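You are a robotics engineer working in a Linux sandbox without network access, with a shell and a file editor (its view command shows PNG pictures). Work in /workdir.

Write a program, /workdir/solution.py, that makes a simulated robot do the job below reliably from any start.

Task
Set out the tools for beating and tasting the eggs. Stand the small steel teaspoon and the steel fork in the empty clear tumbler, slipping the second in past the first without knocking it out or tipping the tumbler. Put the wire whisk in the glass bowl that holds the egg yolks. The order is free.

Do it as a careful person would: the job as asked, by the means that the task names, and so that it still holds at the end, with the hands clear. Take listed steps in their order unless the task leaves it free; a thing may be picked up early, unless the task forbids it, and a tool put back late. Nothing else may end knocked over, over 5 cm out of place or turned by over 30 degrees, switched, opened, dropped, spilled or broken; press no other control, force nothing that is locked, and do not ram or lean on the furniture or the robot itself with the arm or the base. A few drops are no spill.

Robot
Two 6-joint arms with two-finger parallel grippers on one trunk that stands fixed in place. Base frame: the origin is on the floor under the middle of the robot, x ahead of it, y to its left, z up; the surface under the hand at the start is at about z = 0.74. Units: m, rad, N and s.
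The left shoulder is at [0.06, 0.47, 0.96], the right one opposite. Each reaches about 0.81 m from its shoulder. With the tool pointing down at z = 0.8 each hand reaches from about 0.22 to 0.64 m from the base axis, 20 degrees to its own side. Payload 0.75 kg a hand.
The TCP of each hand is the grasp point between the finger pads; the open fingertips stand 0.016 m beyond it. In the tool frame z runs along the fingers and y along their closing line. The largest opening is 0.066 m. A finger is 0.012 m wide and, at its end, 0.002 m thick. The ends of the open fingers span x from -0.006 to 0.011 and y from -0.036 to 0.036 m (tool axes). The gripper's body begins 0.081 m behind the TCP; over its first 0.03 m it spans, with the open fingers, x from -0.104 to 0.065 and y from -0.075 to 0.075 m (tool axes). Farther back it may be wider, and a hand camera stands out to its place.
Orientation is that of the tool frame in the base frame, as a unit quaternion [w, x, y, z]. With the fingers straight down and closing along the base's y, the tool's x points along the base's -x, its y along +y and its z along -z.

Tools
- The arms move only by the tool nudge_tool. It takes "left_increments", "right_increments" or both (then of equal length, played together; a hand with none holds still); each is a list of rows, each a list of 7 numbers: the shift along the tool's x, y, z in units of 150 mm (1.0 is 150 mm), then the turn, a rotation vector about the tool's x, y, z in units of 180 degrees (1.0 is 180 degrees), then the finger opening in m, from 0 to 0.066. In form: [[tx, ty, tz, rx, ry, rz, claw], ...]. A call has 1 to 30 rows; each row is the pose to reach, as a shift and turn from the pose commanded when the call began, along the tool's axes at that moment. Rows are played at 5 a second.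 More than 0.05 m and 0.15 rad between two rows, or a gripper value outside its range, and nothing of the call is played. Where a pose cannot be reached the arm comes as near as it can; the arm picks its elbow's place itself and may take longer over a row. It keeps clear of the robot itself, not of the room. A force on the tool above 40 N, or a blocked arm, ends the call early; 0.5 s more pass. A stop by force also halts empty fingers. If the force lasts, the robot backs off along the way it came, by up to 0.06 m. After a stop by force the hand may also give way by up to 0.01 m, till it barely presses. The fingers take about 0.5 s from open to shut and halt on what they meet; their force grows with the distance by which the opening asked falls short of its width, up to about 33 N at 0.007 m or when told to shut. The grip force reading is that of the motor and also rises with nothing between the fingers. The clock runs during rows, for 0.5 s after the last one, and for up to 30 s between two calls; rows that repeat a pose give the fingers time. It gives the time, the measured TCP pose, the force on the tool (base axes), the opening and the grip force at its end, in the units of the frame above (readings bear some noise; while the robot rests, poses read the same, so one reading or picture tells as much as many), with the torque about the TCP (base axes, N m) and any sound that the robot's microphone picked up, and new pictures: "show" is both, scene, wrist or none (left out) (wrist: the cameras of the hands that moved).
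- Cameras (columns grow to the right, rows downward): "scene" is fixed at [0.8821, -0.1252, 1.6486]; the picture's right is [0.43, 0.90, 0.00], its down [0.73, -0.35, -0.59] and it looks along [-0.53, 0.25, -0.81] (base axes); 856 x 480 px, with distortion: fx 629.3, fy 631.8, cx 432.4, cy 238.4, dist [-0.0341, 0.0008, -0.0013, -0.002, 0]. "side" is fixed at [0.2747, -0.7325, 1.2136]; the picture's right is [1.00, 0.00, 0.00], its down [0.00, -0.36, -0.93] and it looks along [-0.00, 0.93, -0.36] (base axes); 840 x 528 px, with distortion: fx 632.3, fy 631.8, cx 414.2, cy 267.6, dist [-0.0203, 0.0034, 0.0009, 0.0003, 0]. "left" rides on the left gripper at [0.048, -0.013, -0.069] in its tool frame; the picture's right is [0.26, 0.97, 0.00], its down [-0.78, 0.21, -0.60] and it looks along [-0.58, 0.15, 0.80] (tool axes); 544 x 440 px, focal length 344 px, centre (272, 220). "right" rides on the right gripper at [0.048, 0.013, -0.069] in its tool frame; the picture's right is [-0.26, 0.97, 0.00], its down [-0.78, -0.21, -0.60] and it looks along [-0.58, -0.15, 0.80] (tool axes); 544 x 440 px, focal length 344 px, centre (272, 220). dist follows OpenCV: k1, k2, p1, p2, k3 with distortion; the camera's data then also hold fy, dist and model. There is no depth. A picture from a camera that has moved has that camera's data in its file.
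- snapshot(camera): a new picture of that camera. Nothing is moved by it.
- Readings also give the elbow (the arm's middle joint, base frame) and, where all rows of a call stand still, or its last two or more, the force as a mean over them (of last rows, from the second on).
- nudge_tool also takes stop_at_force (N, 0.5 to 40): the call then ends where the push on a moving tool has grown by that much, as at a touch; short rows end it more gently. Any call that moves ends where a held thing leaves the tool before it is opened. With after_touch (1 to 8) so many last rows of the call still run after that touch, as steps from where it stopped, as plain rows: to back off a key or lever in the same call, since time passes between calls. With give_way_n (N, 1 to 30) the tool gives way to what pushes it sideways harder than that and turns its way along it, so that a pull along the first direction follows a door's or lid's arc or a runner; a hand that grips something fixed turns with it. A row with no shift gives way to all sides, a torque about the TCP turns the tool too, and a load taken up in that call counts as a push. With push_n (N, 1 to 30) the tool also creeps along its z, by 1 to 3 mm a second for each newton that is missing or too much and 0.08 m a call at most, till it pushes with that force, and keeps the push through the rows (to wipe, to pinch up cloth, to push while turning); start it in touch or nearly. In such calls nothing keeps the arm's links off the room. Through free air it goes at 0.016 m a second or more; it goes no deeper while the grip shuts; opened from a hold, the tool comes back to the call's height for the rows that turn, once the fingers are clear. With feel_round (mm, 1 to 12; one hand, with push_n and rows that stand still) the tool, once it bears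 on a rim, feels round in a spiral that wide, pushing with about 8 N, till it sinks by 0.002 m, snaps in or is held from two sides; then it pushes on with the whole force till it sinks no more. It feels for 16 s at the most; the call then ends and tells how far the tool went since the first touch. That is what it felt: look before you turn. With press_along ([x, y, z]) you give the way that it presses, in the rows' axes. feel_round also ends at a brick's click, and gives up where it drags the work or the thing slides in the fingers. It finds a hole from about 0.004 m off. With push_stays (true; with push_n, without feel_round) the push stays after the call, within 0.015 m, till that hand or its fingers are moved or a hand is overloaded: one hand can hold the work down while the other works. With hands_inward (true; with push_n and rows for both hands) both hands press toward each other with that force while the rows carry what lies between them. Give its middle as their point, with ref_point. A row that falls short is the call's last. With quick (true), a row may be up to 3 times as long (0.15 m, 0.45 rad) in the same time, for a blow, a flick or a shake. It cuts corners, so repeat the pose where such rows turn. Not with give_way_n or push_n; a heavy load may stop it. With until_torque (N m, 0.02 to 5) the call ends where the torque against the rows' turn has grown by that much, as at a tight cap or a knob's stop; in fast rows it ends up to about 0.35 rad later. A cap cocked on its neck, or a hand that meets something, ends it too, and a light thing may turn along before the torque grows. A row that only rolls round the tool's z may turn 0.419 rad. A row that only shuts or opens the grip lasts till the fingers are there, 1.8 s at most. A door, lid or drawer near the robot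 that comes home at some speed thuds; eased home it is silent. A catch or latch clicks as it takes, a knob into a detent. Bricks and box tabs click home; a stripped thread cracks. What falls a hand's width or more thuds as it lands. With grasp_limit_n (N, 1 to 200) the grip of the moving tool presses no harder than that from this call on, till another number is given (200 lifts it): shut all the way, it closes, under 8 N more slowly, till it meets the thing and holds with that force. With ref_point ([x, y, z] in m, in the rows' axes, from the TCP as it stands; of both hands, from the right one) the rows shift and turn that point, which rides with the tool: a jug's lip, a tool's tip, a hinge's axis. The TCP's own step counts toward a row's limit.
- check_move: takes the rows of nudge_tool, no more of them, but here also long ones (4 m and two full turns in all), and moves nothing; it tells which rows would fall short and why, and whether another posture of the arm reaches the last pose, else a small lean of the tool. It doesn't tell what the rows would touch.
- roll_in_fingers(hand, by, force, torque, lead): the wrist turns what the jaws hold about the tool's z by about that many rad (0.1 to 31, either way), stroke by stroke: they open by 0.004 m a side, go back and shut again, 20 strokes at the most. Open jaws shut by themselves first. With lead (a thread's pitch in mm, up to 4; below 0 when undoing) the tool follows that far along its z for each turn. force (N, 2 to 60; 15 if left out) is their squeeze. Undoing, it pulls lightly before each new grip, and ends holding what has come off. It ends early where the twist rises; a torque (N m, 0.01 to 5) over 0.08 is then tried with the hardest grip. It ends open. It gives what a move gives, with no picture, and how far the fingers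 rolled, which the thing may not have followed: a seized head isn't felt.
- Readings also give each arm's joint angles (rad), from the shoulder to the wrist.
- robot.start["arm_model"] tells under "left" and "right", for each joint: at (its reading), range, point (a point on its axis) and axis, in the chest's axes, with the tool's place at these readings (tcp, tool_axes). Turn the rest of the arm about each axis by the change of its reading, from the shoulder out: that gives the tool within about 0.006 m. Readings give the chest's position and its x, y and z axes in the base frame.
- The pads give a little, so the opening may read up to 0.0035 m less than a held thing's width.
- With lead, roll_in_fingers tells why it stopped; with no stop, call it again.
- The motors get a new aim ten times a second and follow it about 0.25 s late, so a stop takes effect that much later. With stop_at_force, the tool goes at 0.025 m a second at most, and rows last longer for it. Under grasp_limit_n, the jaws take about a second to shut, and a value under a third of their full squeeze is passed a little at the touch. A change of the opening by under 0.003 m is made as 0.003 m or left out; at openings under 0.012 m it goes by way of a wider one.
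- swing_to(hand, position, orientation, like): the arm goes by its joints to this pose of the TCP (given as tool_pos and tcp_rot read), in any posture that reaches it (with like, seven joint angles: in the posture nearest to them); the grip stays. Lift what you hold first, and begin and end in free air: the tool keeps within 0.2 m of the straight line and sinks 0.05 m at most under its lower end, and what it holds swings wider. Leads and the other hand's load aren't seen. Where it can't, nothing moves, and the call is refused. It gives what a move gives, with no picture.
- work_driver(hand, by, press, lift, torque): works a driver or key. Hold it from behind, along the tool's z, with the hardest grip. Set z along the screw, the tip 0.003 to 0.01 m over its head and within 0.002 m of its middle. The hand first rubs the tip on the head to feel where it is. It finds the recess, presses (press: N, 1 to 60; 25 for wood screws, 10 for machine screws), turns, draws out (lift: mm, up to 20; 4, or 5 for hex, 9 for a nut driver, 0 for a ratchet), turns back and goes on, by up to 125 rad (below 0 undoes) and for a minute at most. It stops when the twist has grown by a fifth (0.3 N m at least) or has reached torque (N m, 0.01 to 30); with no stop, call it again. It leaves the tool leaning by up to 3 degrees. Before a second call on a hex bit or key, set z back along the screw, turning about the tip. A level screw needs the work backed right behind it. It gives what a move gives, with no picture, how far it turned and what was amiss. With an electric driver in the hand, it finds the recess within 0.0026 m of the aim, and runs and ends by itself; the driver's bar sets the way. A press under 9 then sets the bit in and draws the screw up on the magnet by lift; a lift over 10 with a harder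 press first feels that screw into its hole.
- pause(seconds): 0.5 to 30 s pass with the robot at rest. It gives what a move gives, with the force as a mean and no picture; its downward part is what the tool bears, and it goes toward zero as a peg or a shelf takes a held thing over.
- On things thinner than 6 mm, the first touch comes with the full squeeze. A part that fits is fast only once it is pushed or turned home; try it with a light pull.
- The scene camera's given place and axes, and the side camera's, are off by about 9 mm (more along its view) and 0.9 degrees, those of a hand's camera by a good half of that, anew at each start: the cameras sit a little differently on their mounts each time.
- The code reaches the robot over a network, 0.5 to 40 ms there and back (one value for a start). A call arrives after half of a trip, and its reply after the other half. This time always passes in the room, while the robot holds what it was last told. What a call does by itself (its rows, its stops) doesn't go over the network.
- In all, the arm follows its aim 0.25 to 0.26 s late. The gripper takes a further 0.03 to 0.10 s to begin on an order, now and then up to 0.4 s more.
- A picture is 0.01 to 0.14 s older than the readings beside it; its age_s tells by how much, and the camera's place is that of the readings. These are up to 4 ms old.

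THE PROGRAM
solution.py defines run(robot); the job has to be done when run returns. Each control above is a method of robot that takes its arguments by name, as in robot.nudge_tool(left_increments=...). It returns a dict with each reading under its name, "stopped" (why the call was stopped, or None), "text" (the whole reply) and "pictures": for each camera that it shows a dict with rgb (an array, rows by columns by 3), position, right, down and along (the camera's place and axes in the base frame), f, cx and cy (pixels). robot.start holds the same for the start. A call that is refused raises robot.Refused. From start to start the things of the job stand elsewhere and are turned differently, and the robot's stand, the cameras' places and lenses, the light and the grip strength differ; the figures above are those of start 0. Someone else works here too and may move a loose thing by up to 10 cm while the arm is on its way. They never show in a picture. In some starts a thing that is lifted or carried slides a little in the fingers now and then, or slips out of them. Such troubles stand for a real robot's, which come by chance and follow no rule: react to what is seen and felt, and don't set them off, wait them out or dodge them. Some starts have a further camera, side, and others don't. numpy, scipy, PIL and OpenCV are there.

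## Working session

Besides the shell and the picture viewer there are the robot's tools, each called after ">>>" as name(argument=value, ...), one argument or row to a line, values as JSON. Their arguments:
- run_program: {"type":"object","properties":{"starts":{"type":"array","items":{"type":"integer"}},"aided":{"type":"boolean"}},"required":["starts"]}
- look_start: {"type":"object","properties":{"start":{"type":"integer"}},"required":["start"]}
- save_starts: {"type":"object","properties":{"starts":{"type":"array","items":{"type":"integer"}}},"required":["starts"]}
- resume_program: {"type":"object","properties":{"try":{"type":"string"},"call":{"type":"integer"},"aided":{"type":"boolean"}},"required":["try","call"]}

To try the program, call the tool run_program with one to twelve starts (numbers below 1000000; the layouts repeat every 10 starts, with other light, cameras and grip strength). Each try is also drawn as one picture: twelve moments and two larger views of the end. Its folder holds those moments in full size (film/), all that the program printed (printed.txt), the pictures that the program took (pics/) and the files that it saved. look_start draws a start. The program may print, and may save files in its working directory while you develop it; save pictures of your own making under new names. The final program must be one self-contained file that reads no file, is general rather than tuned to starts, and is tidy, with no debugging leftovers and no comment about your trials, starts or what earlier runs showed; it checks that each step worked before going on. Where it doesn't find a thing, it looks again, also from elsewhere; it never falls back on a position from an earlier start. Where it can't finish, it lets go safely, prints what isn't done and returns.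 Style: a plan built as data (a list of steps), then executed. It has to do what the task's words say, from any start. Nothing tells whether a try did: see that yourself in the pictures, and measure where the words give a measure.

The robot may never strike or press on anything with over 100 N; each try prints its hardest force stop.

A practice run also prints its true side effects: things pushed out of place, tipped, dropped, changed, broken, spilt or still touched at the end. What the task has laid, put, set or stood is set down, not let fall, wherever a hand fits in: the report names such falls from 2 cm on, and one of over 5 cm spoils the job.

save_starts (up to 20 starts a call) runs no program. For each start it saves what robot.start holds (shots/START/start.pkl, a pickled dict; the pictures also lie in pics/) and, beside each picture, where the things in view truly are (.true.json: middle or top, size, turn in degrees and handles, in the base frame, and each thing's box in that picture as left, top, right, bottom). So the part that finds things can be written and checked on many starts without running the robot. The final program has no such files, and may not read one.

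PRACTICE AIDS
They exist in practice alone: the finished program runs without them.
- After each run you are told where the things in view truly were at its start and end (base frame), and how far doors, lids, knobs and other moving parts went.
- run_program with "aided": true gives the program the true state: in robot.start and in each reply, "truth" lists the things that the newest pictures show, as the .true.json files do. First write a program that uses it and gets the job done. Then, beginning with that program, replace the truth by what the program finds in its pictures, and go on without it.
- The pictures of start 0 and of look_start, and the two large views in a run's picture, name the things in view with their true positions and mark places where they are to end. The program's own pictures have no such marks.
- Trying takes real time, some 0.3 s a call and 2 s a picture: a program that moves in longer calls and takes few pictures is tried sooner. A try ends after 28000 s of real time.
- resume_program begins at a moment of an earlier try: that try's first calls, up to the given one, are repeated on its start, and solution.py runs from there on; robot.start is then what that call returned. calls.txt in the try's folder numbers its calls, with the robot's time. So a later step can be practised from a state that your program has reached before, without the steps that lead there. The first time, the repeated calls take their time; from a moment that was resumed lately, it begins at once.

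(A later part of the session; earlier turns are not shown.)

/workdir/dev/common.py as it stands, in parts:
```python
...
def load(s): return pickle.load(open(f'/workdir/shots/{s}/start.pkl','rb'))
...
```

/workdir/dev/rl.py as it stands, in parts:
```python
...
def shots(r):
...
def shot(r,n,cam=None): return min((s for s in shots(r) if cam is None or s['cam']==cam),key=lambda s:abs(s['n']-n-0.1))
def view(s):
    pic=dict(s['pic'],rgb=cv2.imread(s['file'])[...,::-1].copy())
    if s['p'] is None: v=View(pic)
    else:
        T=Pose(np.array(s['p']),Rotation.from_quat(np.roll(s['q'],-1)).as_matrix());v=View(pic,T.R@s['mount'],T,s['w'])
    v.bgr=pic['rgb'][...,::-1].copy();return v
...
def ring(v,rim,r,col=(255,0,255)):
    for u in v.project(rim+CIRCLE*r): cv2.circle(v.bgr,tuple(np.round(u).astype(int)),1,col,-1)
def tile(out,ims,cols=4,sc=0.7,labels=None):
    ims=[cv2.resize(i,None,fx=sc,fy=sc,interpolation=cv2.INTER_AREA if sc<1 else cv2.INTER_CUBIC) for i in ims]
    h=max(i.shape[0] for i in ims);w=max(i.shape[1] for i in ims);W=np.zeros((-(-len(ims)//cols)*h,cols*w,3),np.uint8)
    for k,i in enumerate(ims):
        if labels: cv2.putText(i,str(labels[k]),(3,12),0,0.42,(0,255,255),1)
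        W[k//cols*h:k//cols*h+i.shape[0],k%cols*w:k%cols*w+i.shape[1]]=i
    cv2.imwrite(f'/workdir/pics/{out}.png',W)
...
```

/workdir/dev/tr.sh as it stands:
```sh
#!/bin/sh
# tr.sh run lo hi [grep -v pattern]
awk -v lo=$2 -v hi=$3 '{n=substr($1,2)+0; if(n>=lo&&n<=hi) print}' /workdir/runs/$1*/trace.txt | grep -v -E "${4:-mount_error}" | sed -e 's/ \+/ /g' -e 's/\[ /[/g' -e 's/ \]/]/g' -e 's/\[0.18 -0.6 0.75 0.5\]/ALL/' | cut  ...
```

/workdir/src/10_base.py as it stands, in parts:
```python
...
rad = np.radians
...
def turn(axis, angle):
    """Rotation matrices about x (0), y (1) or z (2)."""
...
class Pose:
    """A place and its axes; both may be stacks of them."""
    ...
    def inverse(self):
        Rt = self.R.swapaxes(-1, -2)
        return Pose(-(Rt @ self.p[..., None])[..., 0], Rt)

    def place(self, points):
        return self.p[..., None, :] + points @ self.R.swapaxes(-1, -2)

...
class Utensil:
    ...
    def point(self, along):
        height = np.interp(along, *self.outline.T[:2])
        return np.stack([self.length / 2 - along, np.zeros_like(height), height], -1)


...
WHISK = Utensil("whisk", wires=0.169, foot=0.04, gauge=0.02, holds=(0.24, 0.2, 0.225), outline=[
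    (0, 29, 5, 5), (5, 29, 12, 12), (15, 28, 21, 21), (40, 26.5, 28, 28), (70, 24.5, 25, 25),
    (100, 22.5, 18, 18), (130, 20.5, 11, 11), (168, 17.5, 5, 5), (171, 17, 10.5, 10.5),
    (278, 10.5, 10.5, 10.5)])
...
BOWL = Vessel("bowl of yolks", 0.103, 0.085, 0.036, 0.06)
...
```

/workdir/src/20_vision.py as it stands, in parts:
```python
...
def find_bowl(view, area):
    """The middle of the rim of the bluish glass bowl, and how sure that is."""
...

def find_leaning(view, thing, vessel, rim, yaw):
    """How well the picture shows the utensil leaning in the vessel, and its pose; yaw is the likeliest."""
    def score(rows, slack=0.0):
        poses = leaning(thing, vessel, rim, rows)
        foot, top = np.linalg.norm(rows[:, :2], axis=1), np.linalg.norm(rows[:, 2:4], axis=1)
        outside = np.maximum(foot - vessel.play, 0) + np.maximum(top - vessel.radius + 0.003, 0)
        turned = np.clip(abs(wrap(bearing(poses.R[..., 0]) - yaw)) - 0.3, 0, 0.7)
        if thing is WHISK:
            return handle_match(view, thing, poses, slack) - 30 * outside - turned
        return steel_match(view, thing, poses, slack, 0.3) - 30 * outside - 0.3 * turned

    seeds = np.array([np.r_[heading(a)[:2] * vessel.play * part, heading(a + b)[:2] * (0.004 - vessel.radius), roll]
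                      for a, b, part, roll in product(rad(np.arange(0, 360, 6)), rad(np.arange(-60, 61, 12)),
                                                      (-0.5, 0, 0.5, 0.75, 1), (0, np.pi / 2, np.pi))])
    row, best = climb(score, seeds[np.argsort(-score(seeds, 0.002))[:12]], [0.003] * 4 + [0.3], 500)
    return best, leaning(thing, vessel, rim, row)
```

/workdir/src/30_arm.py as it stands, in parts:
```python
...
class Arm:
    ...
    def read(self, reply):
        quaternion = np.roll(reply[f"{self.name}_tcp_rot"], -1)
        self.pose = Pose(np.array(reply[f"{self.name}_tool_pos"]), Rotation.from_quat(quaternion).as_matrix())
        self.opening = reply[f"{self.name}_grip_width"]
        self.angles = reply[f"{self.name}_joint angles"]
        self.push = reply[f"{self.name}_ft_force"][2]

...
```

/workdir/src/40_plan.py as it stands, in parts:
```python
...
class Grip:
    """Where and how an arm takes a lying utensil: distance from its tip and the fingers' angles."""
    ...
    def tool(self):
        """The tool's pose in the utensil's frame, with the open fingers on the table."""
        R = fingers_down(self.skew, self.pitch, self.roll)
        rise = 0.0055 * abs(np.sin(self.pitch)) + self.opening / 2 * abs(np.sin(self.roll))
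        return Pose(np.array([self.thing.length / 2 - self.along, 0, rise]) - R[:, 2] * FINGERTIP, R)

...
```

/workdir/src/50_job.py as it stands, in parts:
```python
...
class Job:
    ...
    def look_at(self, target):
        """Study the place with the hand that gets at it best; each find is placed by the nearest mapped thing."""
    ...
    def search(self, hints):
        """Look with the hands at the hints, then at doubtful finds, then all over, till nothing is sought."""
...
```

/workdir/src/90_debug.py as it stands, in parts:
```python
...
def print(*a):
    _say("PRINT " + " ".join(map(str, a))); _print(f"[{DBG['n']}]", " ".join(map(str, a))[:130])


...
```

View /workdir/pics/m1.png

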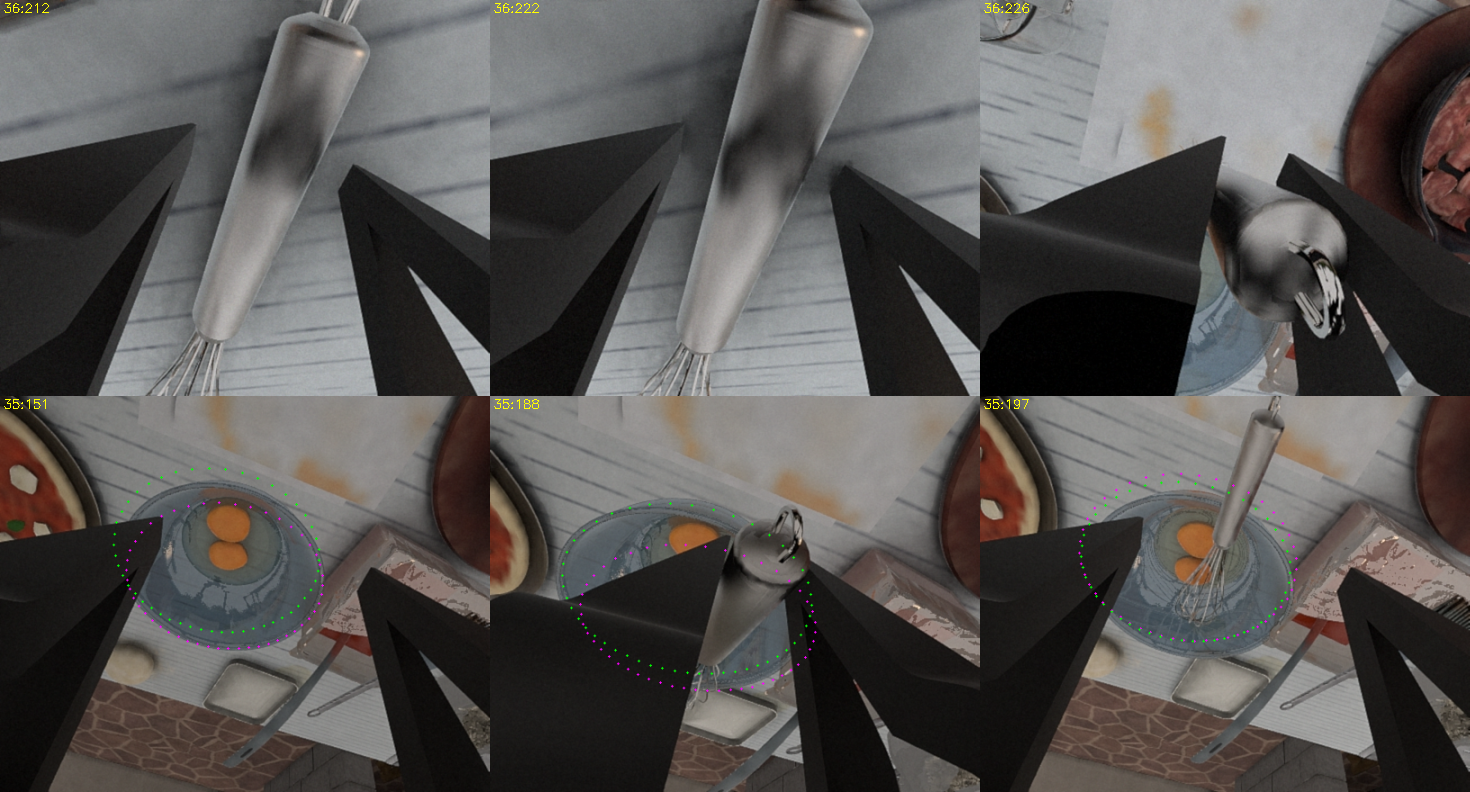

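```bash
cd /workdir && export OMP_NUM_THREADS=1 && cat > dev/b1.py <<'EOF'
exec(open('/workdir/dev/rl.py').read())
D=[]
for d in sorted(glob.glob('/workdir/runs/0[12]*_start*')):
    r=os.path.basename(d)
    if r[:3]<'017' or not os.path.exists(d+'/data.pkl'): continue
    try: S=shots(r)
    except Exception as e: continue
    H=[s for s in S if s['p'] is not None and s['load'] and s['load'][1]=='whisk' and s['cam']==s['load'][0] and s['stack'][-1:] in(['bring'],['lower']) and 'file' in s]
    for i,s in enumerate(H):
        if s['stack'][-1]=='bring' and i and H[i-1]['stack'][-1]=='bring' and s['n']-H[i-1]['n']<=2:
            D.append((H[i-1],s,[h for h in H[i+1:i+3] if h['stack'][-1]=='lower' and h['n']-s['n']<12]))
pickle.dump(D,open('/workdir/data/bowl_views.pkl','wb'))
for a,s,low in D:
    T=Pose(np.array(s['p']),Rotation.from_quat(np.roll(s['q'],-1)).as_matrix())
    g=Grip(None,WHISK,s['load'][2],s['load'][3]);W=T@g.tool().inverse();head=W.place(WHISK.point(np.array([0.045])))[0]
    t=s['truth']['whisk'];b=np.array(s['truth']['glass bowl']['centre'])
    y,tl=rad(t['yaw']),rad(t['tilt']);th=np.array(t['centre'])+(0.15-0.045)*np.array([np.cos(y)*np.cos(tl),np.sin(y)*np.cos(tl),-np.sin(tl)])
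    R=turn(2,y);e=((th-b)-(head-s['rim']))@R
    print(s['run'],s['n'],s['cam'][0],f"tilt {t['tilt']:.0f} rimerr {1000*((s['rim']-b)@R)[:2].round(3)} headerr {1000*((th-head)@R).round(3)} total {1000*e[:2].round(3)}")
EOF
python3 dev/b1.py | sed 's/ \+/ /g'
```

```text
Traceback (most recent call last):
  File "/workdir/dev/b1.py", line 18, in <module>
    R=turn(2,y);e=((th-b)-(head-s['rim']))@R
                                ~^^^^^^^
KeyError: 'rim'
```

```bash
cd /workdir && export OMP_NUM_THREADS=1 && sed -i "s/if s\['stack'\]\[-1\]=='bring' and i and/if 'rim' in s and s['stack'][-1]=='bring' and i and/" dev/b1.py && python3 dev/b1.py | sed 's/ \+/ /g'
```

```text
019_start1 168 l tilt 26 rimerr [ 1. -2.] headerr [ 5. -3. -7.] total [ 6. -5.]
019_start4 221 l tilt 21 rimerr [-7. 2.] headerr [12. -5. 9.] total [ 6. -3.]
019_start7 225 l tilt 141 rimerr [-9. -6.] headerr [-190. 0. -26.] total [-199. -6.]
019_start8 206 l tilt 26 rimerr [ -2. -14.] headerr [ 3. 8. -7.] total [ 1. -6.]
019_start9 228 l tilt 21 rimerr [-8. -5.] headerr [12. -4. 10.] total [ 4. -8.]
020_start20 148 l tilt 28 rimerr [ 1. -3.] headerr [ 3. 4. -15.] total [4. 1.]
020_start22 245 l tilt 26 rimerr [-8. 1.] headerr [12. 1. -9.] total [4. 2.]
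020_start23 150 l tilt 25 rimerr [-7. 2.] headerr [ 8. 0. -5.] total [2. 2.]
020_start25 200 l tilt 23 rimerr [7. 8.] headerr [4. 9. 6.] total [11. 17.]
020_start26 293 l tilt 33 rimerr [ -2. -14.] headerr [ -7. 11. -26.] total [-10. -2.]
020_start27 222 l tilt 25 rimerr [-9. -4.] headerr [-2. 2. -1.] total [-11. -3.]
021_start31 218 l tilt 29 rimerr [-0. -4.] headerr [ -7. -2. -13.] total [-7. -6.]
021_start32 293 l tilt 24 rimerr [ 2. -0.] headerr [ 6. -6. -1.] total [ 8. -7.]
021_start34 303 l tilt 24 rimerr [-3. -3.] headerr [ 5. -3. -0.] total [ 3. -5.]
021_start35 405 l tilt 25 rimerr [ 3. 10.] headerr [0. 1. 0.] total [ 3. 11.]
021_start36 556 l tilt 39 rimerr [ -2. -16.] headerr [-21. 13. -42.] total [-22. -2.]
021_start37 168 l tilt 33 rimerr [-6. -4.] headerr [ -6. 2. -30.] total [-12. -2.]
024_start28 452 l tilt 30 rimerr [ 1. -12.] headerr [ 3. 8. -23.] total [ 4. -4.]
024_start29 264 l tilt 30 rimerr [ -7. -10.] headerr [ -5. -3. -19.] total [-12. -12.]
024_start33 408 l tilt 20 rimerr [-7. -1.] headerr [ 2. -10. 18.] total [ -5. -11.]
024_start35 183 l tilt 27 rimerr [24. 13.] headerr [ 4. 7. -11.] total [28. 20.]
024_start36 228 l tilt 89 rimerr [ 6. -15.] headerr [-152. -49. -120.] total [-146. -64.]
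024_start36 339 l tilt 31 rimerr [ 1. -10.] headerr [ -6. 12. -20.] total [-5. 3.]
024_start38 275 l tilt 27 rimerr [ 2. -12.] headerr [-2. 12. -9.] total [-0. 0.]
```

```bash
cd /workdir && export OMP_NUM_THREADS=1 && sh dev/tr.sh 019_start7 214 228 'mount_error|travel|find_vessel' | cut -c1-170; sh dev/tr.sh 021_start36 545 558 'mount_error|travel|find_vessel' | cut -c1-170; cat > /tmp/v.py <<'EOF'
exec(open('/workdir/dev/rl.py').read())
ims=[];L=[]
s=shot('024_start35',151,'left');v=view(s)
ims.append(v.bgr[40:330,80:420].copy())
ims.append(cv2.applyColorMap(np.uint8(np.clip(128+v.tint*800,0,255)),cv2.COLORMAP_JET)[40:330,80:420].copy())
for k in range(6):
    c,sc=find_bowl(v,np.array([[0.495,0.197],[0.655,0.357]]));print(c,sc)
ring(v,c,BOWL.radius);ims.append(v.bgr[40:330,80:420].copy())
tile('m1',ims,3,1.45)
EOF
rm -f pics/m1.png; python3 /tmp/v.py
```

```text
[218 348s] left.touch_down p=[0.45 0.016 0.762] lag=[-3. 5. 4.] w=0.0456 F=[-10.8, 10.6, 10.9] (0.756)
[219 349s] refit(whisk, <[0.447 -0.092 0.739] yaw-92 sl-2>) -> (0.897, <[0.446 -0.087 0.742] yaw-93 sl-1>) [0.1s]
[219 349s] held_at(G(left whisk s=0.240 a=32 r=0 k=0), <[0.446 -0.087 0.742] yaw-93 sl-) -> G(left whisk s=0.233 a=32 r=0 k=0) [0.0s]
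[220 350s] left.set_fingers p=[0.448 0.013 0.762] lag=[-4. 3. 4.] w=0.0196 F=[-12.5, 12.0, 10.2] (0.000, 0.000)
[221 352s] TRUE whisk [0.442, -0.062, 0.789] yaw -94.0 tilt 145
[221 352s] bring(bowl of yolks)
[222 358s] TRUE whisk [0.518, 0.247, 0.953] yaw 19.0 tilt 139
[224 360s] TRUE whisk [0.52, 0.247, 0.924] yaw 19.0 tilt 141
[224 360s] left.steer p=[0.452 0.218 0.958] lag=[-2. 2. -13.] w=0.0195 F=[16.7, -10.5, 1.2] err [-0.379 1.102 0.366] 0.4deg
[226 360s] lower(bowl of yolks)
[228 363s] TRUE whisk [0.522, 0.244, 0.914] yaw 18.0 tilt 143
[228 363s] left.steer p=[0.453 0.217 0.947] lag=[-1. 2. -5.] w=0.0195 F=[8.6, -4.4, 3.1] err [0.621 -0.198 8.766] 1.3deg
[549 770s] left.touch_down p=[0.293 -0.067 0.758] lag=[-2. 3. 4.] w=0.046 F=[-1.0, -0.1, 7.4] (0.757, 0.016)
[550 771s] refit(whisk, <[0.379 -0.123 0.738] yaw-34 sl-0>) -> (0.900, <[0.376 -0.121 0.739] yaw-33 sl-1>) [0.1s]
[550 771s] held_at(G(left whisk s=0.240 a=12 r=0 k=0), <[0.376 -0.121 0.739] yaw-33 sl-) -> G(left whisk s=0.235 a=12 r=0 k=0) [0.0s]
[551 772s] left.set_fingers p=[0.294 -0.067 0.758] lag=[-1. 3. 4.] w=0.0194 F=[-0.9, 0.2, 7.0] (0.000, 0.000)
[552 774s] TRUE whisk [0.369, -0.105, 0.805] yaw -30.0 tilt 2
[552 774s] bring(bowl of yolks)
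[553 778s] TRUE whisk [0.503, 0.288, 0.951] yaw -16.0 tilt 41
[555 780s] TRUE whisk [0.503, 0.29, 0.912] yaw -16.0 tilt 39
[555 780s] left.steer p=[0.429 0.31 0.963] lag=[0. -1. -7.] w=0.0194 F=[18.8, -9.7, 1.7] err [-0.706 0.186 -1.194] 0.2deg
[557 781s] identify((fork), ALL) -> {fork:(0.645, <[0.279 -0.028 0.742] yaw174 sl0>)} [0.9s]
[557 781s] lower(bowl of yolks)
[0.607 0.285 0.831] 0.7137246
[0.607 0.285 0.831] 0.7136939
[0.588 0.276 0.842] 0.76697636
[0.607 0.285 0.831] 0.7132879
[0.607 0.285 0.831] 0.7135827
[0.607 0.285 0.831] 0.7133884
```

View /workdir/pics/m1.png

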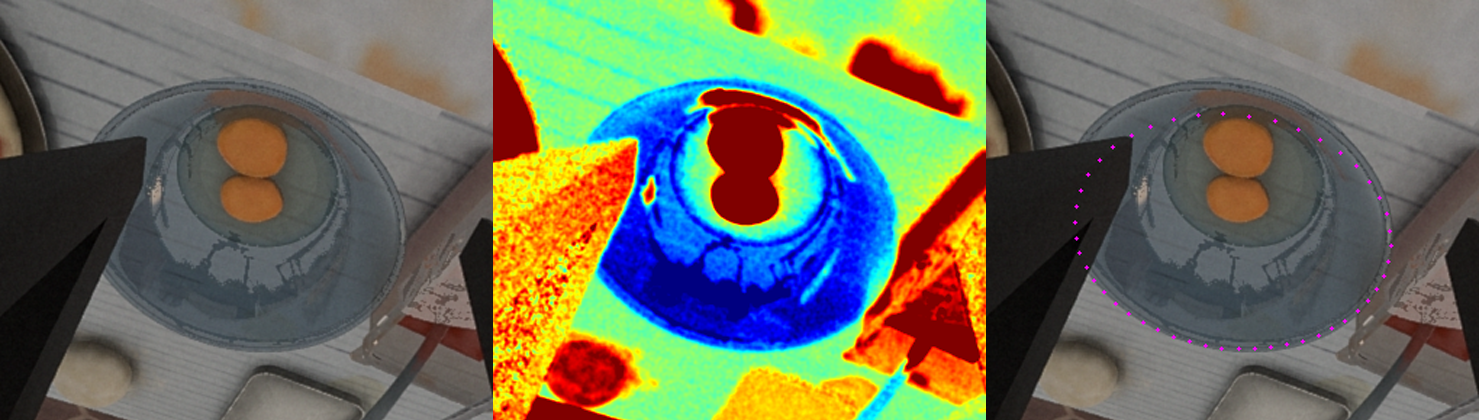

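```bash
cd /workdir && export OMP_NUM_THREADS=1 && sh dev/tr.sh 024_start33 36 60 'mount_error|travel|refit|find_vessel|steer' | cut -c1-200 | head -50; echo ....;  sh dev/tr.sh 024_start33 150 182 'mount_error|refit|find_vessel' | cut -c1-200
```

```text
[40 78s] right.touch_down p=[0.269 0.004 0.76] lag=[-2. -1. 4.] w=0.0323 F=[-0.7, -0.9, 6.5] (0.756, 0.016)
[41 79s] held_at(G(right teaspoon s=0.113 a=2 r=0 k=0), <[0.323 -0.002 0.737] yaw-3 s) -> G(right teaspoon s=0.123 a=5 r=0 k=0) [0.0s]
[42 81s] TRUE teaspoon [0.32, -0.007, 0.747] yaw -4.0 tilt 5
[42 81s] right.set_fingers p=[0.268 0.004 0.76] lag=[-2. -1. 4.] w=0.0079 F=[-5.8, -11.8, 4.0] (0.000, 0.000)
[43 82s] TRUE teaspoon [0.318, -0.016, 0.792] yaw -4.0 tilt 2
[43 82s] bring(tumbler)
[44 85s] TRUE teaspoon [0.24, -0.006, 0.744] yaw -13.0 tilt 8
[44 85s] STOPPED stopped in row 7 (right hand): the held thing left the tool; the commanded pose is now the measured one
[44 85s] PRINT teaspoon: the right arm was stopped: stopped in row 7 (right hand): the held thing left the tool; the commanded pose is now the measured one
[44 85s] attempt(teaspoon, tumbler)
[45 86s] right.set_fingers p=[0.262 -0.019 1.013] lag=[0. 0. -0.] w=0.033 F=[5.6, 12.1, 6.2] (0.033)
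[46 87s] right.fix_aim p=[0.261 -0.02 1.015] lag=[-1. -2. 2.] w=0.033 F=[-8.4, -22.0, -8.3] ()
[46 87s] survey()
[48 91s] identify((teaspoon, fork, whisk), ALL) -> {fork:(0.867, <[0.34 -0.062 0.736] yaw-15 sl0>)} [2.6s]
[48 91s] look_at(<[0.317 -0.021 0.74] yaw-2 sl0>)
[50 101s] identify((teaspoon, fork, whisk), ALL) -> {teaspoon:(0.604, <[0.231 0.014 0.739] yaw-12 sl0>), fork:(0.963, <[0.342 -0.055 0.737] yaw-14 sl0>)} [2.5s]
[50 101s] look_at -> {teaspoon:(0.604, <[0.233 0.007 0.742] yaw-12 sl0>), fork:(0.963, <[0.344 -0.062 0.74] yaw-14 sl0>)}
[50 101s] look_at(<[0.36 -0.04 0.74] yaw90 sl0>)
[52 107s] identify((teaspoon, fork, whisk), ALL) -> {fork:(0.889, <[0.35 -0.057 0.745] yaw-14 sl0>)} [2.4s]
[52 107s] look_at -> {tumbler:(0.979, <[0.286 0.144 0.832] yaw90 sl0>), fork:(0.889, <[0.344 -0.062 0.74] yaw-14 sl0>)}
[52 107s] look_at(<[0.35 -0.26 0.74] yaw90 sl0>)
[54 113s] identify((teaspoon, fork, whisk), ALL) -> {teaspoon:(0.708, <[0.236 0.245 0.748] yaw-81 sl0>), fork:(0.850, <[0.356 -0.053 0.743] yaw-12 sl0>), whisk:(0.761, <[0.355 -0.252 0.739] yaw32 sl0>
[54 113s] look_at -> {teaspoon:(0.708, <[0.236 0.245 0.748] yaw-81 sl0>), fork:(0.850, <[0.344 -0.062 0.74] yaw-12 sl0>), whisk:(0.761, <[0.343 -0.261 0.736] yaw32 sl0>)}
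[54 113s] look_at(<[0.36 0.12 0.74] yaw90 sl0>)
[56 119s] identify((teaspoon, fork, whisk), ALL) -> {fork:(0.893, <[0.343 -0.055 0.749] yaw-14 sl0>)} [2.3s]
[56 119s] look_at -> {bowl of yolks:(0.662, <[0.581 0.326 0.825] yaw90 sl0>), fork:(0.893, <[0.344 -0.062 0.74] yaw-14 sl0>)}
[56 119s] look_at(<[0.3 -0.42 0.74] yaw90 sl0>)
[58 127s] identify((teaspoon, fork, whisk), ALL) -> {fork:(0.865, <[0.352 -0.058 0.744] yaw-12 sl0>), whisk:(0.712, <[0.345 -0.25 0.73] yaw33 sl0>)} [2.4s]
[58 127s] look_at -> {fork:(0.865, <[0.344 -0.062 0.74] yaw-12 sl0>), whisk:(0.712, <[0.337 -0.254 0.726] yaw33 sl0>)}
[58 127s] look_at(<[0.46 -0.16 0.74] yaw90 sl0>)
[60 133s] identify((teaspoon, fork, whisk), ALL) -> {fork:(0.702, <[0.352 -0.064 0.747] yaw-12 sl0>), whisk:(0.745, <[0.355 -0.255 0.736] yaw32 sl0>)} [2.4s]
[60 133s] look_at -> {tumbler:(0.708, <[0.286 0.144 0.832] yaw90 sl0>), fork:(0.702, <[0.344 -0.062 0.74] yaw-12 sl0>), whisk:(0.745, <[0.348 -0.253 0.729] yaw32 sl0>)}
[60 133s] look_at(<[0.29 -0.1 0.74] yaw90 sl0>)
....
[150 401s] identify((teaspoon, fork, whisk), ALL) -> {teaspoon:(0.762, <[0.229 0.001 0.736] yaw-15 sl0>), fork:(0.934, <[0.344 -0.074 0.733] yaw-14 sl0>)} [2.1s]
[150 401s] look_at -> {tumbler:(1.000, <[0.286 0.144 0.832] yaw90 sl0>), teaspoon:(0.762, <[0.228 0.013 0.743] yaw-15 sl0>), fork:(0.934, <[0.343 -0.062 0.74] yaw-14 sl0>)}
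[150 401s] direct(teaspoon, tumbler, <[0.228 0.013 0.74] yaw-15 sl0>) -> (-1.303, G(left teaspoon s=0.113 a=12 r=0 k=0)) [0.2s]
[150 401s] stopover(teaspoon, tumbler, ((0.102, G(left teaspoon s=0.056 a=-25 r=-12 k=0)),) -> (0.302, G(left teaspoon s=0.056 a=-25 r=-12 k=0), <[0.33 0.025 0.74] yaw15 sl0>) [2.9s]
[150 401s] direct(teaspoon, tumbler, <[0.33 0.025 0.74] yaw15 sl0>) -> (0.736, G(right teaspoon s=0.113 a=2 r=0 k=10)) [0.2s]
[150 401s] grasp(G(left teaspoon s=0.056 a=-25 r=-12 k=0))
[150 401s] travel(left, <[0.206 0.043 0.87] yaw160 sl24>)
[152 410s] identify((teaspoon, fork, whisk), [0.058 -0.157 0.398 0.183]) -> {teaspoon:(0.712, <[0.24 -0.001 0.743] yaw-16 sl0>), fork:(0.752, <[0.353 -0.078 0.735] yaw-16 sl0>)} [2.1s]
[152 410s] align teaspoon None offset [-7. 18. 0.]
[153 413s] left.steer p=[0.21 0.042 0.862] lag=[-2. 4. 5.] w=0.066 F=[-8.5, 14.5, 2.2] err [-2.859 3.147 -2.14] 0.6deg
[154 414s] left.steer p=[0.218 0.033 0.851] lag=[-2. 4. 4.] w=0.066 F=[-8.2, 14.3, 2.8] err [-0.618 -0.106 -0.48] 0.1deg
[155 415s] left.steer p=[0.223 0.028 0.839] lag=[-3. 4. 5.] w=0.066 F=[-9.6, 14.6, 4.0] err [-1.078 -0.058 0.279] 0.2deg
[156 416s] left.steer p=[0.231 0.021 0.825] lag=[-2. 2. 4.] w=0.066 F=[-10.3, 16.2, 3.1] err [1.263 -1.811 -0.761] 0.3deg
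[157 417s] left.steer p=[0.235 0.018 0.813] lag=[-2. 3. 5.] w=0.066 F=[-10.3, 14.0, 5.2] err [-0.096 1.136 0.899] 0.3deg
[159 419s] left.steer p=[0.244 0.011 0.801] lag=[-2. 3. 4.] w=0.033 F=[-10.6, 16.0, 2.3] err [-0.545 0.348 -0.645] 0.1deg
[160 420s] left.steer p=[0.251 0.004 0.789] lag=[-3. 3. 4.] w=0.033 F=[-10.3, 15.8, 4.3] err [-1.19 0.096 -0.191] 0.2deg
[161 421s] left.steer p=[0.261 -0.003 0.776] lag=[-3. 3. 3.] w=0.033 F=[-11.5, 17.3, 4.9] err [-0.035 -0.256 -0.736] 0.2deg
[163 422s] left.steer p=[0.266 -0.005 0.775] lag=[-2. 1. 1.] w=0.033 F=[1.6, -2.0, 2.2] err [1.353 -1.68 -1.4] 0.4deg
[172 429s] left.touch_down p=[0.266 -0.005 0.762] lag=[-1. 2. 4.] w=0.0333 F=[-5.0, 7.0, 6.2] (0.760, 0.016)
[173 430s] held_at(G(left teaspoon s=0.056 a=-25 r=-12 k=0), <[0.244 -0.002 0.741] yaw-) -> G(left teaspoon s=0.053 a=-24 r=-12 k=0) [0.0s]
[175 432s] TRUE teaspoon [0.242, -0.008, 0.745] yaw -15.0 tilt 6
[175 432s] left.set_fingers p=[0.267 -0.006 0.761] lag=[-1. 1. 6.] w=0.005 F=[4.3, -5.3, 7.0] (0.000, 0.003)
[176 433s] TRUE teaspoon [0.237, 0.001, 0.782] yaw -14.0 tilt 7
[176 433s] set_down(<[0.33 0.025 0.74] yaw15 sl0>)
[176 433s] travel(left, <[0.352 0.034 0.82] yaw-170 sl24>)
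[177 435s] TRUE teaspoon [0.239, 0.002, 0.808] yaw -12.0 tilt 20
[177 435s] STOPPED stopped in row 4 (left hand): the force on the tool passed its limit at 40 N (the readings are from after the stop); the commanded pose is now the measured one
[177 435s] PRINT teaspoon: the left arm was stopped: stopped in row 4 (left hand): the force on the tool passed its limit at 40 N (the readings are from after the stop); the commanded pose is now the 
[177 435s] attempt(teaspoon, tumbler)
[178 435s] left.fix_aim p=[0.26 0.007 0.833] lag=[-1. 2. 1.] w=0.0046 F=[-5.4, 8.1, 0.6] ()
[179 435s] identify((teaspoon, fork, whisk), ALL) -> {fork:(0.847, <[0.345 -0.062 0.74] yaw-14 sl0>)} [2.5s]
[179 435s] stopover(teaspoon, tumbler, ((1.000, G(left teaspoon s=0.053 a=-24 r=-12 k=0)))) -> (0.783, G(left teaspoon s=0.053 a=-24 r=-12 k=0), <[0.38 0.05 0.74] yaw45 sl0>) [1.9s]
[179 435s] set_down(<[0.38 0.05 0.74] yaw45 sl0>)
[179 435s] travel(left, <[0.395 0.069 0.82] yaw-140 sl24>)
[180 444s] TRUE teaspoon [0.383, 0.052, 0.802] yaw 52.0 tilt 29
[181 445s] TRUE teaspoon [0.383, 0.052, 0.79] yaw 52.0 tilt 29
[181 445s] left.steer p=[0.392 0.069 0.814] lag=[-3. 1. 7.] w=0.0043 F=[-0.2, -0.5, 6.4] err [-0.566 -0.236 -0.038] 0.4deg
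[182 446s] TRUE teaspoon [0.385, 0.051, 0.778] yaw 52.0 tilt 29
[182 446s] left.steer p=[0.394 0.069 0.802] lag=[-2. 0. 7.] w=0.0043 F=[2.0, -2.0, 5.4] err [0.568 -0.373 0.123] 0.2deg
```

```bash
cd /workdir && export OMP_NUM_THREADS=1 && grep -n "^ *17[5-8]\b" runs/024_start33/calls.txt | cut -c1-400; ls runs/024_start33 runs/024_start33/film; python3 - <<'EOF'
import pickle
C=pickle.load(open('/workdir/runs/024_start33/data.pkl','rb'))['calls']
for c in C:
    if 174<=c['n']<=179: print(c['n'],c.get('time'),c.get('left_tool_pos'),c.get('left_ft_force'),c.get('left_torque'),c.get('left_joint angles'),c.get('left_elbow'),c.get('right_tool_pos'))
EOF
cat > /tmp/v.py <<'EOF'
exec(open('/workdir/dev/rl.py').read())
ims=[];L=[]
for n,c in((179,'scene'),(50,'right'),(150,None),(152,'left')):
    s=shot('024_start33',n,c);ims.append(cv2.imread(s['file']));L.append(f"{s['n']} {s['cam']}")
tile('m1',ims,2,0.9,L)
EOF
rm -f pics/m1.png; python3 /tmp/v.py
```

```text
175:175 431.8 s nudge_tool
176:176 433.3 s nudge_tool
177:177 434.6 s nudge_tool
178:178 435.4 s swing_to
runs/024_start33:
calls.txt
data.pkl
film
film.png
pics
printed.txt
solution.py
trace.txt

runs/024_start33/film:
00_0s.png
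01_31s.png
02_82s.png
03_119s.png
04_181s.png
05_252s.png
06_394s.png
07_512s.png
08_618s.png
09_696s.png
10_815s.png
11_901s.png
174 430.4 [0.2664, -0.0048, 0.7625] [-10.3, 15.7, 8.0] [-0.12, -0.34, 0.07] [1.012, 0.937, 0.0, 1.14, 0.417, 1.243, 0.532] [0.2069, 0.235, 1.0901] [0.2995, -0.5185, 1.0845]
175 431.8 [0.2667, -0.0061, 0.7615] [4.3, -5.3, 7.0] [0.29, 0.0, -0.14] [1.011, 0.939, 0.0, 1.14, 0.424, 1.237, 0.522] [0.2069, 0.235, 1.0889] [0.2994, -0.5185, 1.0845]
176 433.3 [0.2618, 0.0029, 0.7992] [-0.8, -2.9, -12.9] [-0.4, -0.38, 0.21] [1.011, 0.871, 0.0, 1.141, 0.408, 1.346, 0.574] [0.202, 0.2431, 1.108] [0.2994, -0.5185, 1.0845]
177 434.6 [0.2615, 0.0047, 0.8324] [3.9, -5.9, 2.1] [0.17, 0.18, -0.09] [1.011, 0.859, 0.0, 1.054, 0.393, 1.496, 0.642] [0.201, 0.245, 1.111] [0.2997, -0.5185, 1.0845]
178 435.4 [0.2604, 0.0069, 0.8332] [-5.4, 8.1, 0.6] [-0.41, -0.15, 0.18] [1.011, 0.859, 0.0, 1.052, 0.391, 1.51, 0.648] [0.201, 0.245, 1.111] [0.2997, -0.5185, 1.0845]
179 None None None None None None None
```

View /workdir/pics/m1.png

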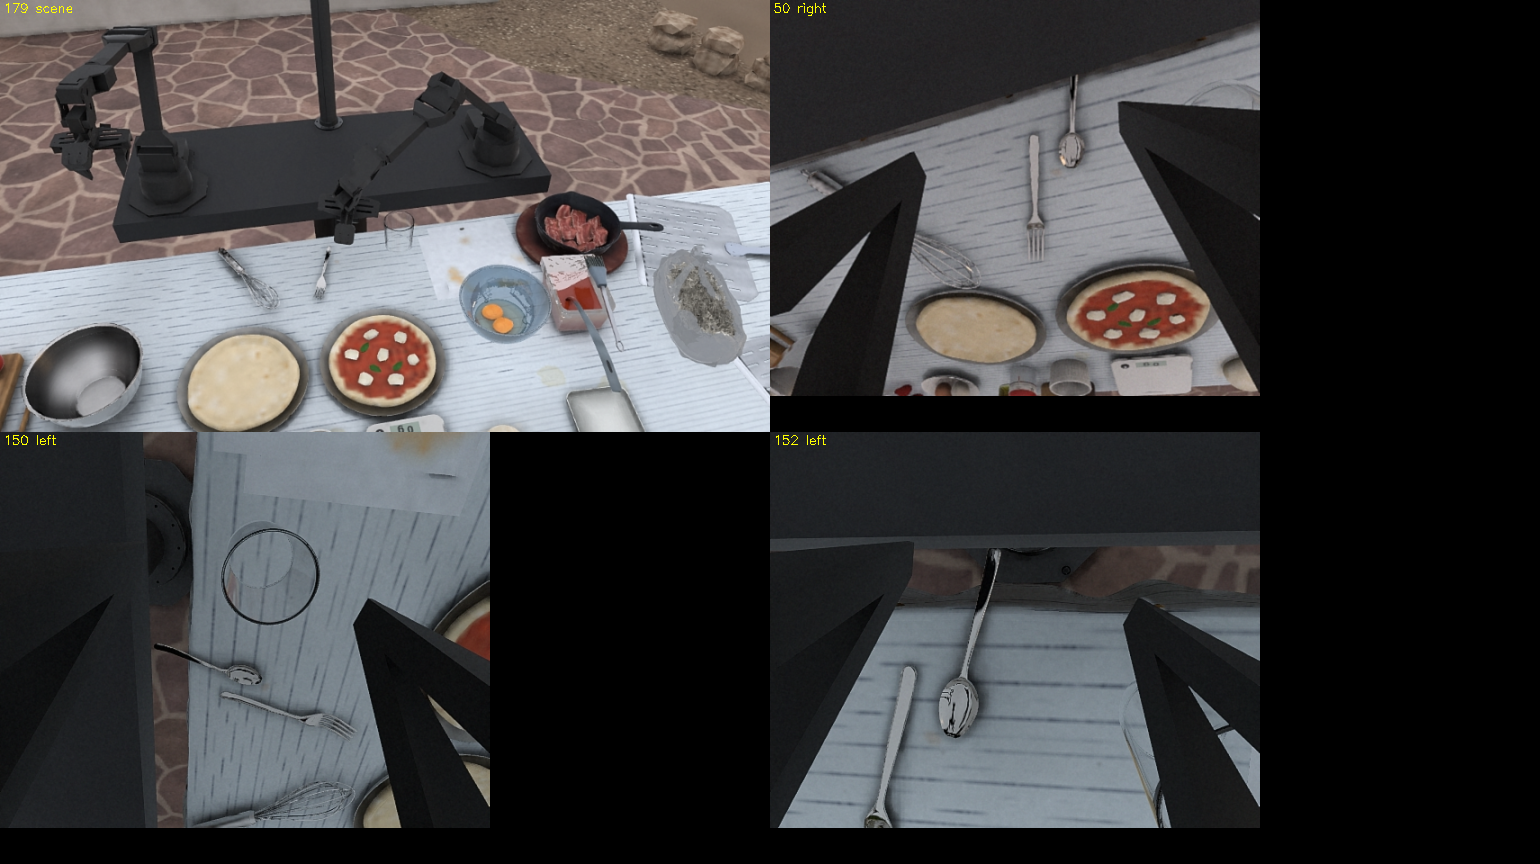

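```bash
cd /workdir && export OMP_NUM_THREADS=1 && sh dev/tr.sh 024_start33 276 345 'mount_error|travel|refit|find_vessel|steer|look_at|identify' | cut -c1-150 | sed 's/find_leaning//' | head -30; echo ....;  sh dev/tr.sh 024_start28 255 400 'mount_error|refit|find_vessel|steer|travel|look_at\(|set_fing|touch_d|held_at|best_entry|yolks\(' | cut -c1-190
```

```text
[276 577s] TRUE teaspoon [0.267, 0.143, 0.811] yaw -73.0 tilt 62
[276 577s] TRUE fork [0.272, 0.124, 0.843] yaw 15.0 tilt 69
[276 577s] release(tumbler)
[277 578s] TRUE teaspoon [0.258, 0.135, 0.816] yaw -54.0 tilt 71
[277 578s] TRUE fork [0.256, 0.127, 0.83] yaw 9.0 tilt 58
[277 578s] left.set_fingers p=[0.264 0.125 0.897] lag=[-0. 1. 7.] w=0.034 F=[2.5, -2.6, 3.7] (0.034)
[279 582s] left.set_fingers p=[0.313 0.133 0.958] lag=[-1. 1. 5.] w=0.066 F=[-16.9, 11.3, -1.1] (0.066)
[280 582s] (fork, tumbler, [0.29 0.136 0.834], 0.175) -> (0.687, <[0.267 0.131 0.837] yaw6 sl-49>) [0.5s]
[280 582s] (teaspoon, tumbler, [0.29 0.136 0.834], -1.486) -> (0.487, <[0.257 0.148 0.817] yaw-57 sl-76>) [0.4s]
[280 582s] PRINT fork: it is not clear what the tumbler holds
[280 582s] attempt(teaspoon, tumbler)
[280 582s] survey()
[284 593s] (fork, tumbler, [0.275 0.131 0.833], 0.098) -> (0.733, <[0.243 0.135 0.836] yaw14 sl-56>) [0.5s]
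[284 593s] (teaspoon, tumbler, [0.275 0.131 0.833], -1.486) -> (0.459, <[0.255 0.134 0.813] yaw-69 sl-57>) [0.4s]
[309 657s] PRINT teaspoon: the teaspoon or the tumbler is nowhere to be seen
[309 657s] attempt(whisk, bowl of yolks)
[309 657s] survey()
[313 666s] (fork, tumbler, [0.275 0.132 0.834], 0.248) -> (0.732, <[0.242 0.134 0.837] yaw15 sl-56>) [0.5s]
[313 666s] (teaspoon, tumbler, [0.275 0.132 0.834], -1.486) -> (0.476, <[0.286 0.141 0.809] yaw-99 sl-51>) [0.3s]
[335 721s] direct(whisk, bowl of yolks, <[0.359 -0.239 0.74] yaw31 sl0>) -> (-6.323, G(left whisk s=0.240 a=2 r=0 k=0)) [0.1s]
[335 721s] stopover(whisk, bowl of yolks, ((0.940, G(right whisk s=0.200 a=0 r=0 k=0)), (0) -> (0.931, G(right whisk s=0.200 a=0 r=0 k=0), <[0.355 -0.
[335 721s] direct(whisk, bowl of yolks, <[0.355 -0.2 0.74] yaw-60 sl0>) -> (0.943, G(left whisk s=0.240 a=22 r=0 k=0)) [0.1s]
[335 721s] grasp(G(right whisk s=0.200 a=0 r=0 k=0))
[338 731s] align whisk None offset [10. 12. 0.]
....
[259 383s] TRUE whisk [0.393, -0.117, 0.767] yaw -22.0 tilt 0
[260 384s] sight(G(left whisk s=0.240 a=22 r=0 k=0), bowl of yolks)
[264 394s] align bowl of yolks None offset [15. -3. 0.]
[264 394s] grasp(G(left whisk s=0.240 a=22 r=0 k=0))
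[266 399s] identify((whisk), [0.237 -0.319 0.577 0.021]) -> {whisk:(0.874, <[0.387 -0.126 0.744] yaw-22 sl0>)} [0.9s]
[266 399s] align whisk None offset [-5. 20. 0.]
[266 399s] PRINT whisk: the whisk does not lie as expected
[266 399s] attempt(whisk, bowl of yolks)
[266 399s] survey()
[268 406s] identify((whisk), ALL) -> {} [1.0s]
[270 414s] identify((whisk), ALL) -> {whisk:(0.793, <[0.386 -0.134 0.735] yaw-22 sl0>)} [0.8s]
[270 414s] look_at -> {tumbler:(0.562, <[0.774 -0.284 0.827] yaw90 sl0>), whisk:(0.793, <[0.386 -0.134 0.735] yaw-22 sl0>)}
[270 414s] direct(whisk, bowl of yolks, <[0.387 -0.126 0.74] yaw-22 sl0>) -> (0.357, G(left whisk s=0.240 a=12 r=0 k=-10)) [0.1s]
[270 414s] stopover(whisk, bowl of yolks, ((0.892, G(right whisk s=0.200 a=12 r=12 k=0)), ) -> (0.692, G(right whisk s=0.200 a=-12 r=12 k=0), <[0.38 -0.2 0.74] yaw-45 sl0>) [1.7s]
[270 414s] direct(whisk, bowl of yolks, <[0.38 -0.2 0.74] yaw-45 sl0>) -> (0.816, G(left whisk s=0.240 a=32 r=0 k=0)) [0.1s]
[270 414s] grasp(G(right whisk s=0.200 a=-12 r=12 k=0))
[273 427s] identify((whisk), [0.217 -0.296 0.557 0.044]) -> {whisk:(0.870, <[0.393 -0.133 0.739] yaw-28 sl0>)} [0.8s]
[273 427s] align whisk None offset [-5. 20. 0.]
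[294 446s] TRUE whisk [0.393, -0.119, 0.767] yaw -21.0 tilt 6
[295 447s] TRUE whisk [0.39, -0.126, 0.815] yaw -22.0 tilt 3
[295 447s] set_down(<[0.38 -0.2 0.74] yaw-45 sl0>)
[296 449s] TRUE whisk [0.369, -0.185, 0.833] yaw -38.0 tilt 5
[297 450s] TRUE whisk [0.368, -0.184, 0.82] yaw -38.0 tilt 5
[298 451s] TRUE whisk [0.367, -0.183, 0.808] yaw -38.0 tilt 6
[299 452s] TRUE whisk [0.368, -0.185, 0.796] yaw -38.0 tilt 7
[300 453s] TRUE whisk [0.368, -0.185, 0.784] yaw -38.0 tilt 8
[301 454s] TRUE whisk [0.367, -0.184, 0.78] yaw -38.0 tilt 8
[303 455s] TRUE whisk [0.367, -0.185, 0.776] yaw -38.0 tilt 8
[304 456s] TRUE whisk [0.366, -0.185, 0.772] yaw -38.0 tilt 7
[305 456s] TRUE whisk [0.365, -0.185, 0.768] yaw -38.0 tilt 7
[310 461s] TRUE whisk [0.368, -0.181, 0.767] yaw -38.0 tilt 0
[311 462s] sight(G(left whisk s=0.240 a=32 r=0 k=0), bowl of yolks)
[315 470s] align bowl of yolks None offset [15. 1. 0.]
[315 470s] grasp(G(left whisk s=0.240 a=32 r=0 k=0))
[317 476s] identify((whisk), [0.23 -0.389 0.57 -0.049]) -> {whisk:(0.801, <[0.359 -0.187 0.746] yaw-38 sl0>)} [0.8s]
[317 476s] align whisk None offset [-26. 33. 0.]
[317 476s] PRINT whisk: the whisk does not lie as expected
[317 476s] attempt(whisk, bowl of yolks)
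[317 476s] survey()
[320 484s] identify((whisk), ALL) -> {} [0.9s]
[322 490s] identify((whisk), ALL) -> {whisk:(0.798, <[0.338 -0.19 0.734] yaw-41 sl0>)} [0.8s]
[322 490s] look_at -> {tumbler:(0.646, <[0.435 -0.609 0.83] yaw90 sl0>), whisk:(0.798, <[0.338 -0.19 0.734] yaw-41 sl0>)}
[322 490s] direct(whisk, bowl of yolks, <[0.359 -0.187 0.74] yaw-38 sl0>) -> (-0.093, G(left whisk s=0.240 a=22 r=0 k=-10)) [0.1s]
[322 490s] stopover(whisk, bowl of yolks, ((0.997, G(right whisk s=0.200 a=12 r=0 k=0)), () -> (0.745, G(right whisk s=0.200 a=12 r=0 k=0), <[0.33 -0.25 0.74] yaw-75 sl0>) [1.7s]
[322 490s] direct(whisk, bowl of yolks, <[0.33 -0.25 0.74] yaw-75 sl0>) -> (0.745, G(left whisk s=0.240 a=32 r=0 k=0)) [0.1s]
[322 490s] grasp(G(right whisk s=0.200 a=12 r=0 k=0))
[324 495s] identify((whisk), [0.189 -0.357 0.529 -0.017]) -> {whisk:(0.883, <[0.348 -0.194 0.742] yaw-43 sl0>)} [0.8s]
[324 495s] align whisk None offset [-26. 33. 0.]
[347 516s] TRUE whisk [0.366, -0.189, 0.823] yaw -38.0 tilt 2
[347 516s] set_down(<[0.33 -0.25 0.74] yaw-75 sl0>)
[348 518s] TRUE whisk [0.345, -0.25, 0.832] yaw -68.0 tilt 4
[349 519s] TRUE whisk [0.345, -0.25, 0.818] yaw -68.0 tilt 4
[350 520s] TRUE whisk [0.345, -0.249, 0.807] yaw -68.0 tilt 4
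[351 520s] TRUE whisk [0.346, -0.249, 0.793] yaw -68.0 tilt 4
[352 521s] TRUE whisk [0.345, -0.249, 0.78] yaw -68.0 tilt 4
[354 523s] TRUE whisk [0.345, -0.249, 0.776] yaw -68.0 tilt 4
[355 524s] TRUE whisk [0.345, -0.25, 0.773] yaw -68.0 tilt 4
[357 525s] TRUE whisk [0.345, -0.249, 0.77] yaw -68.0 tilt 3
[360 527s] TRUE whisk [0.344, -0.249, 0.767] yaw -68.0 tilt 2
[365 532s] sight(G(left whisk s=0.240 a=32 r=0 k=0), bowl of yolks)
[369 541s] align bowl of yolks None offset [15. -1. 0.]
[369 541s] grasp(G(left whisk s=0.240 a=32 r=0 k=0))
[371 546s] identify((whisk), [0.201 -0.454 0.541 -0.114]) -> {whisk:(0.840, <[0.348 -0.285 0.737] yaw-68 sl0>)} [0.7s]
[371 546s] align whisk None offset [-8. -2. 0.]
[371 546s] PRINT whisk: the whisk does not lie as expected
[371 546s] attempt(whisk, bowl of yolks)
[371 546s] survey()
[373 553s] identify((whisk), ALL) -> {} [1.0s]
[375 559s] identify((whisk), ALL) -> {whisk:(0.832, <[0.314 -0.249 0.733] yaw-71 sl0>)} [0.8s]
[375 559s] look_at -> {tumbler:(0.604, <[0.437 -0.574 0.835] yaw90 sl0>), whisk:(0.832, <[0.314 -0.249 0.733] yaw-71 sl0>)}
[375 559s] direct(whisk, bowl of yolks, <[0.348 -0.285 0.74] yaw-68 sl0>) -> (-0.809, G(left whisk s=0.240 a=32 r=0 k=0)) [0.1s]
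[375 559s] stopover(whisk, bowl of yolks, ((0.997, G(right whisk s=0.200 a=12 r=0 k=0)), () -> (0.396, G(right whisk s=0.200 a=25 r=0 k=0), <[0.38 -0.2 0.74] yaw-45 sl0>) [1.7s]
[375 559s] direct(whisk, bowl of yolks, <[0.38 -0.2 0.74] yaw-45 sl0>) -> (0.396, G(left whisk s=0.240 a=32 r=0 k=0)) [0.1s]
[375 559s] grasp(G(right whisk s=0.200 a=25 r=0 k=0))
[377 564s] identify((whisk), [0.178 -0.455 0.518 -0.115]) -> {whisk:(0.789, <[0.325 -0.265 0.733] yaw-73 sl0>)} [0.8s]
[377 564s] align whisk None offset [-8. -2. 0.]
[398 583s] TRUE whisk [0.343, -0.256, 0.824] yaw -68.0 tilt 2
[398 583s] set_down(<[0.38 -0.2 0.74] yaw-45 sl0>)
[399 586s] TRUE whisk [0.39, -0.181, 0.837] yaw -39.0 tilt 2
[400 587s] TRUE whisk [0.389, -0.181, 0.825] yaw -38.0 tilt 1
```

```bash
cd /workdir && export OMP_NUM_THREADS=1 && sh dev/tr.sh 024_start33 46 150 'mount_error|travel|refit|find_vessel|steer|identify' | python3 -c "
import sys,re
t=None
for l in sys.stdin:
    if 'look_at(' in l: t=re.search(r'<\[(\S+ \S+)',l).group(1)
    m=re.search(r'teaspoon:\((\S+), <\[(\S+ \S+) \S+ (\S+)',l)
    if m: print(l.split()[0],'target',t,'->',m.groups())
    if 'PRINT' in l: print(l[:60])
"
```

```text
[50 target 0.317 -0.021 -> ('0.604', '0.233 0.007', 'yaw-12')
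[54 target 0.35 -0.26 -> ('0.708', '0.236 0.245', 'yaw-81')
[62 target 0.29 -0.1 -> ('0.689', '0.242 0.269', 'yaw-84')
[67 target 0.5 0.26 -> ('0.671', '0.298 -0.052', 'yaw138')
[69 target 0.32 0.3 -> ('0.690', '0.233 0.057', 'yaw81')
[73 target 0.236 0.245 -> ('0.606', '0.319 0.132', 'yaw112')
[77 target 0.298 -0.052 -> ('0.739', '0.226 0.015', 'yaw-13')
[79 target 0.226 0.015 -> ('0.612', '0.369 0.126', 'yaw-171')
[81 target 0.369 0.126 -> ('0.719', '0.23 0.013', 'yaw-15')
[83 196s] PRINT teaspoon: the teaspoon or the tumbler is now
[87 target 0.317 -0.021 -> ('0.601', '0.224 0.009', 'yaw-12')
[91 target 0.35 -0.26 -> ('0.699', '0.236 0.238', 'yaw-82')
[97 target 0.46 -0.16 -> ('0.786', '0.355 -0.062', 'yaw-18')
[101 target 0.29 -0.1 -> ('0.725', '0.242 0.336', 'yaw94')
[103 target 0.46 -0.38 -> ('0.636', '0.286 -0.073', 'yaw-167')
[106 target 0.5 0.26 -> ('0.678', '0.306 -0.045', 'yaw138')
[108 target 0.32 0.3 -> ('0.700', '0.232 0.05', 'yaw80')
[112 target 0.242 0.336 -> ('0.662', '0.257 0.011', 'yaw93')
[116 target 0.236 0.238 -> ('0.707', '0.234 0.005', 'yaw-16')
[118 target 0.234 0.005 -> ('0.730', '0.227 0.014', 'yaw-15')
[120 target 0.286 -0.073 -> ('0.636', '0.228 0.013', 'yaw-13')
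[120 305s] PRINT teaspoon: the teaspoon or the tumbler is no
[124 target 0.317 -0.021 -> ('0.672', '0.374 0.147', 'yaw-154')
[126 target 0.36 -0.04 -> ('0.868', '0.33 -0.065', 'yaw-11')
[128 target 0.33 -0.065 -> ('0.607', '0.226 0.012', 'yaw-14')
[141 target 0.46 -0.38 -> ('0.610', '0.567 0.359', 'yaw-127')
[146 target 0.32 0.3 -> ('0.709', '0.233 0.054', 'yaw80')
[150 target 0.233 0.054 -> ('0.762', '0.228 0.013', 'yaw-15')
```

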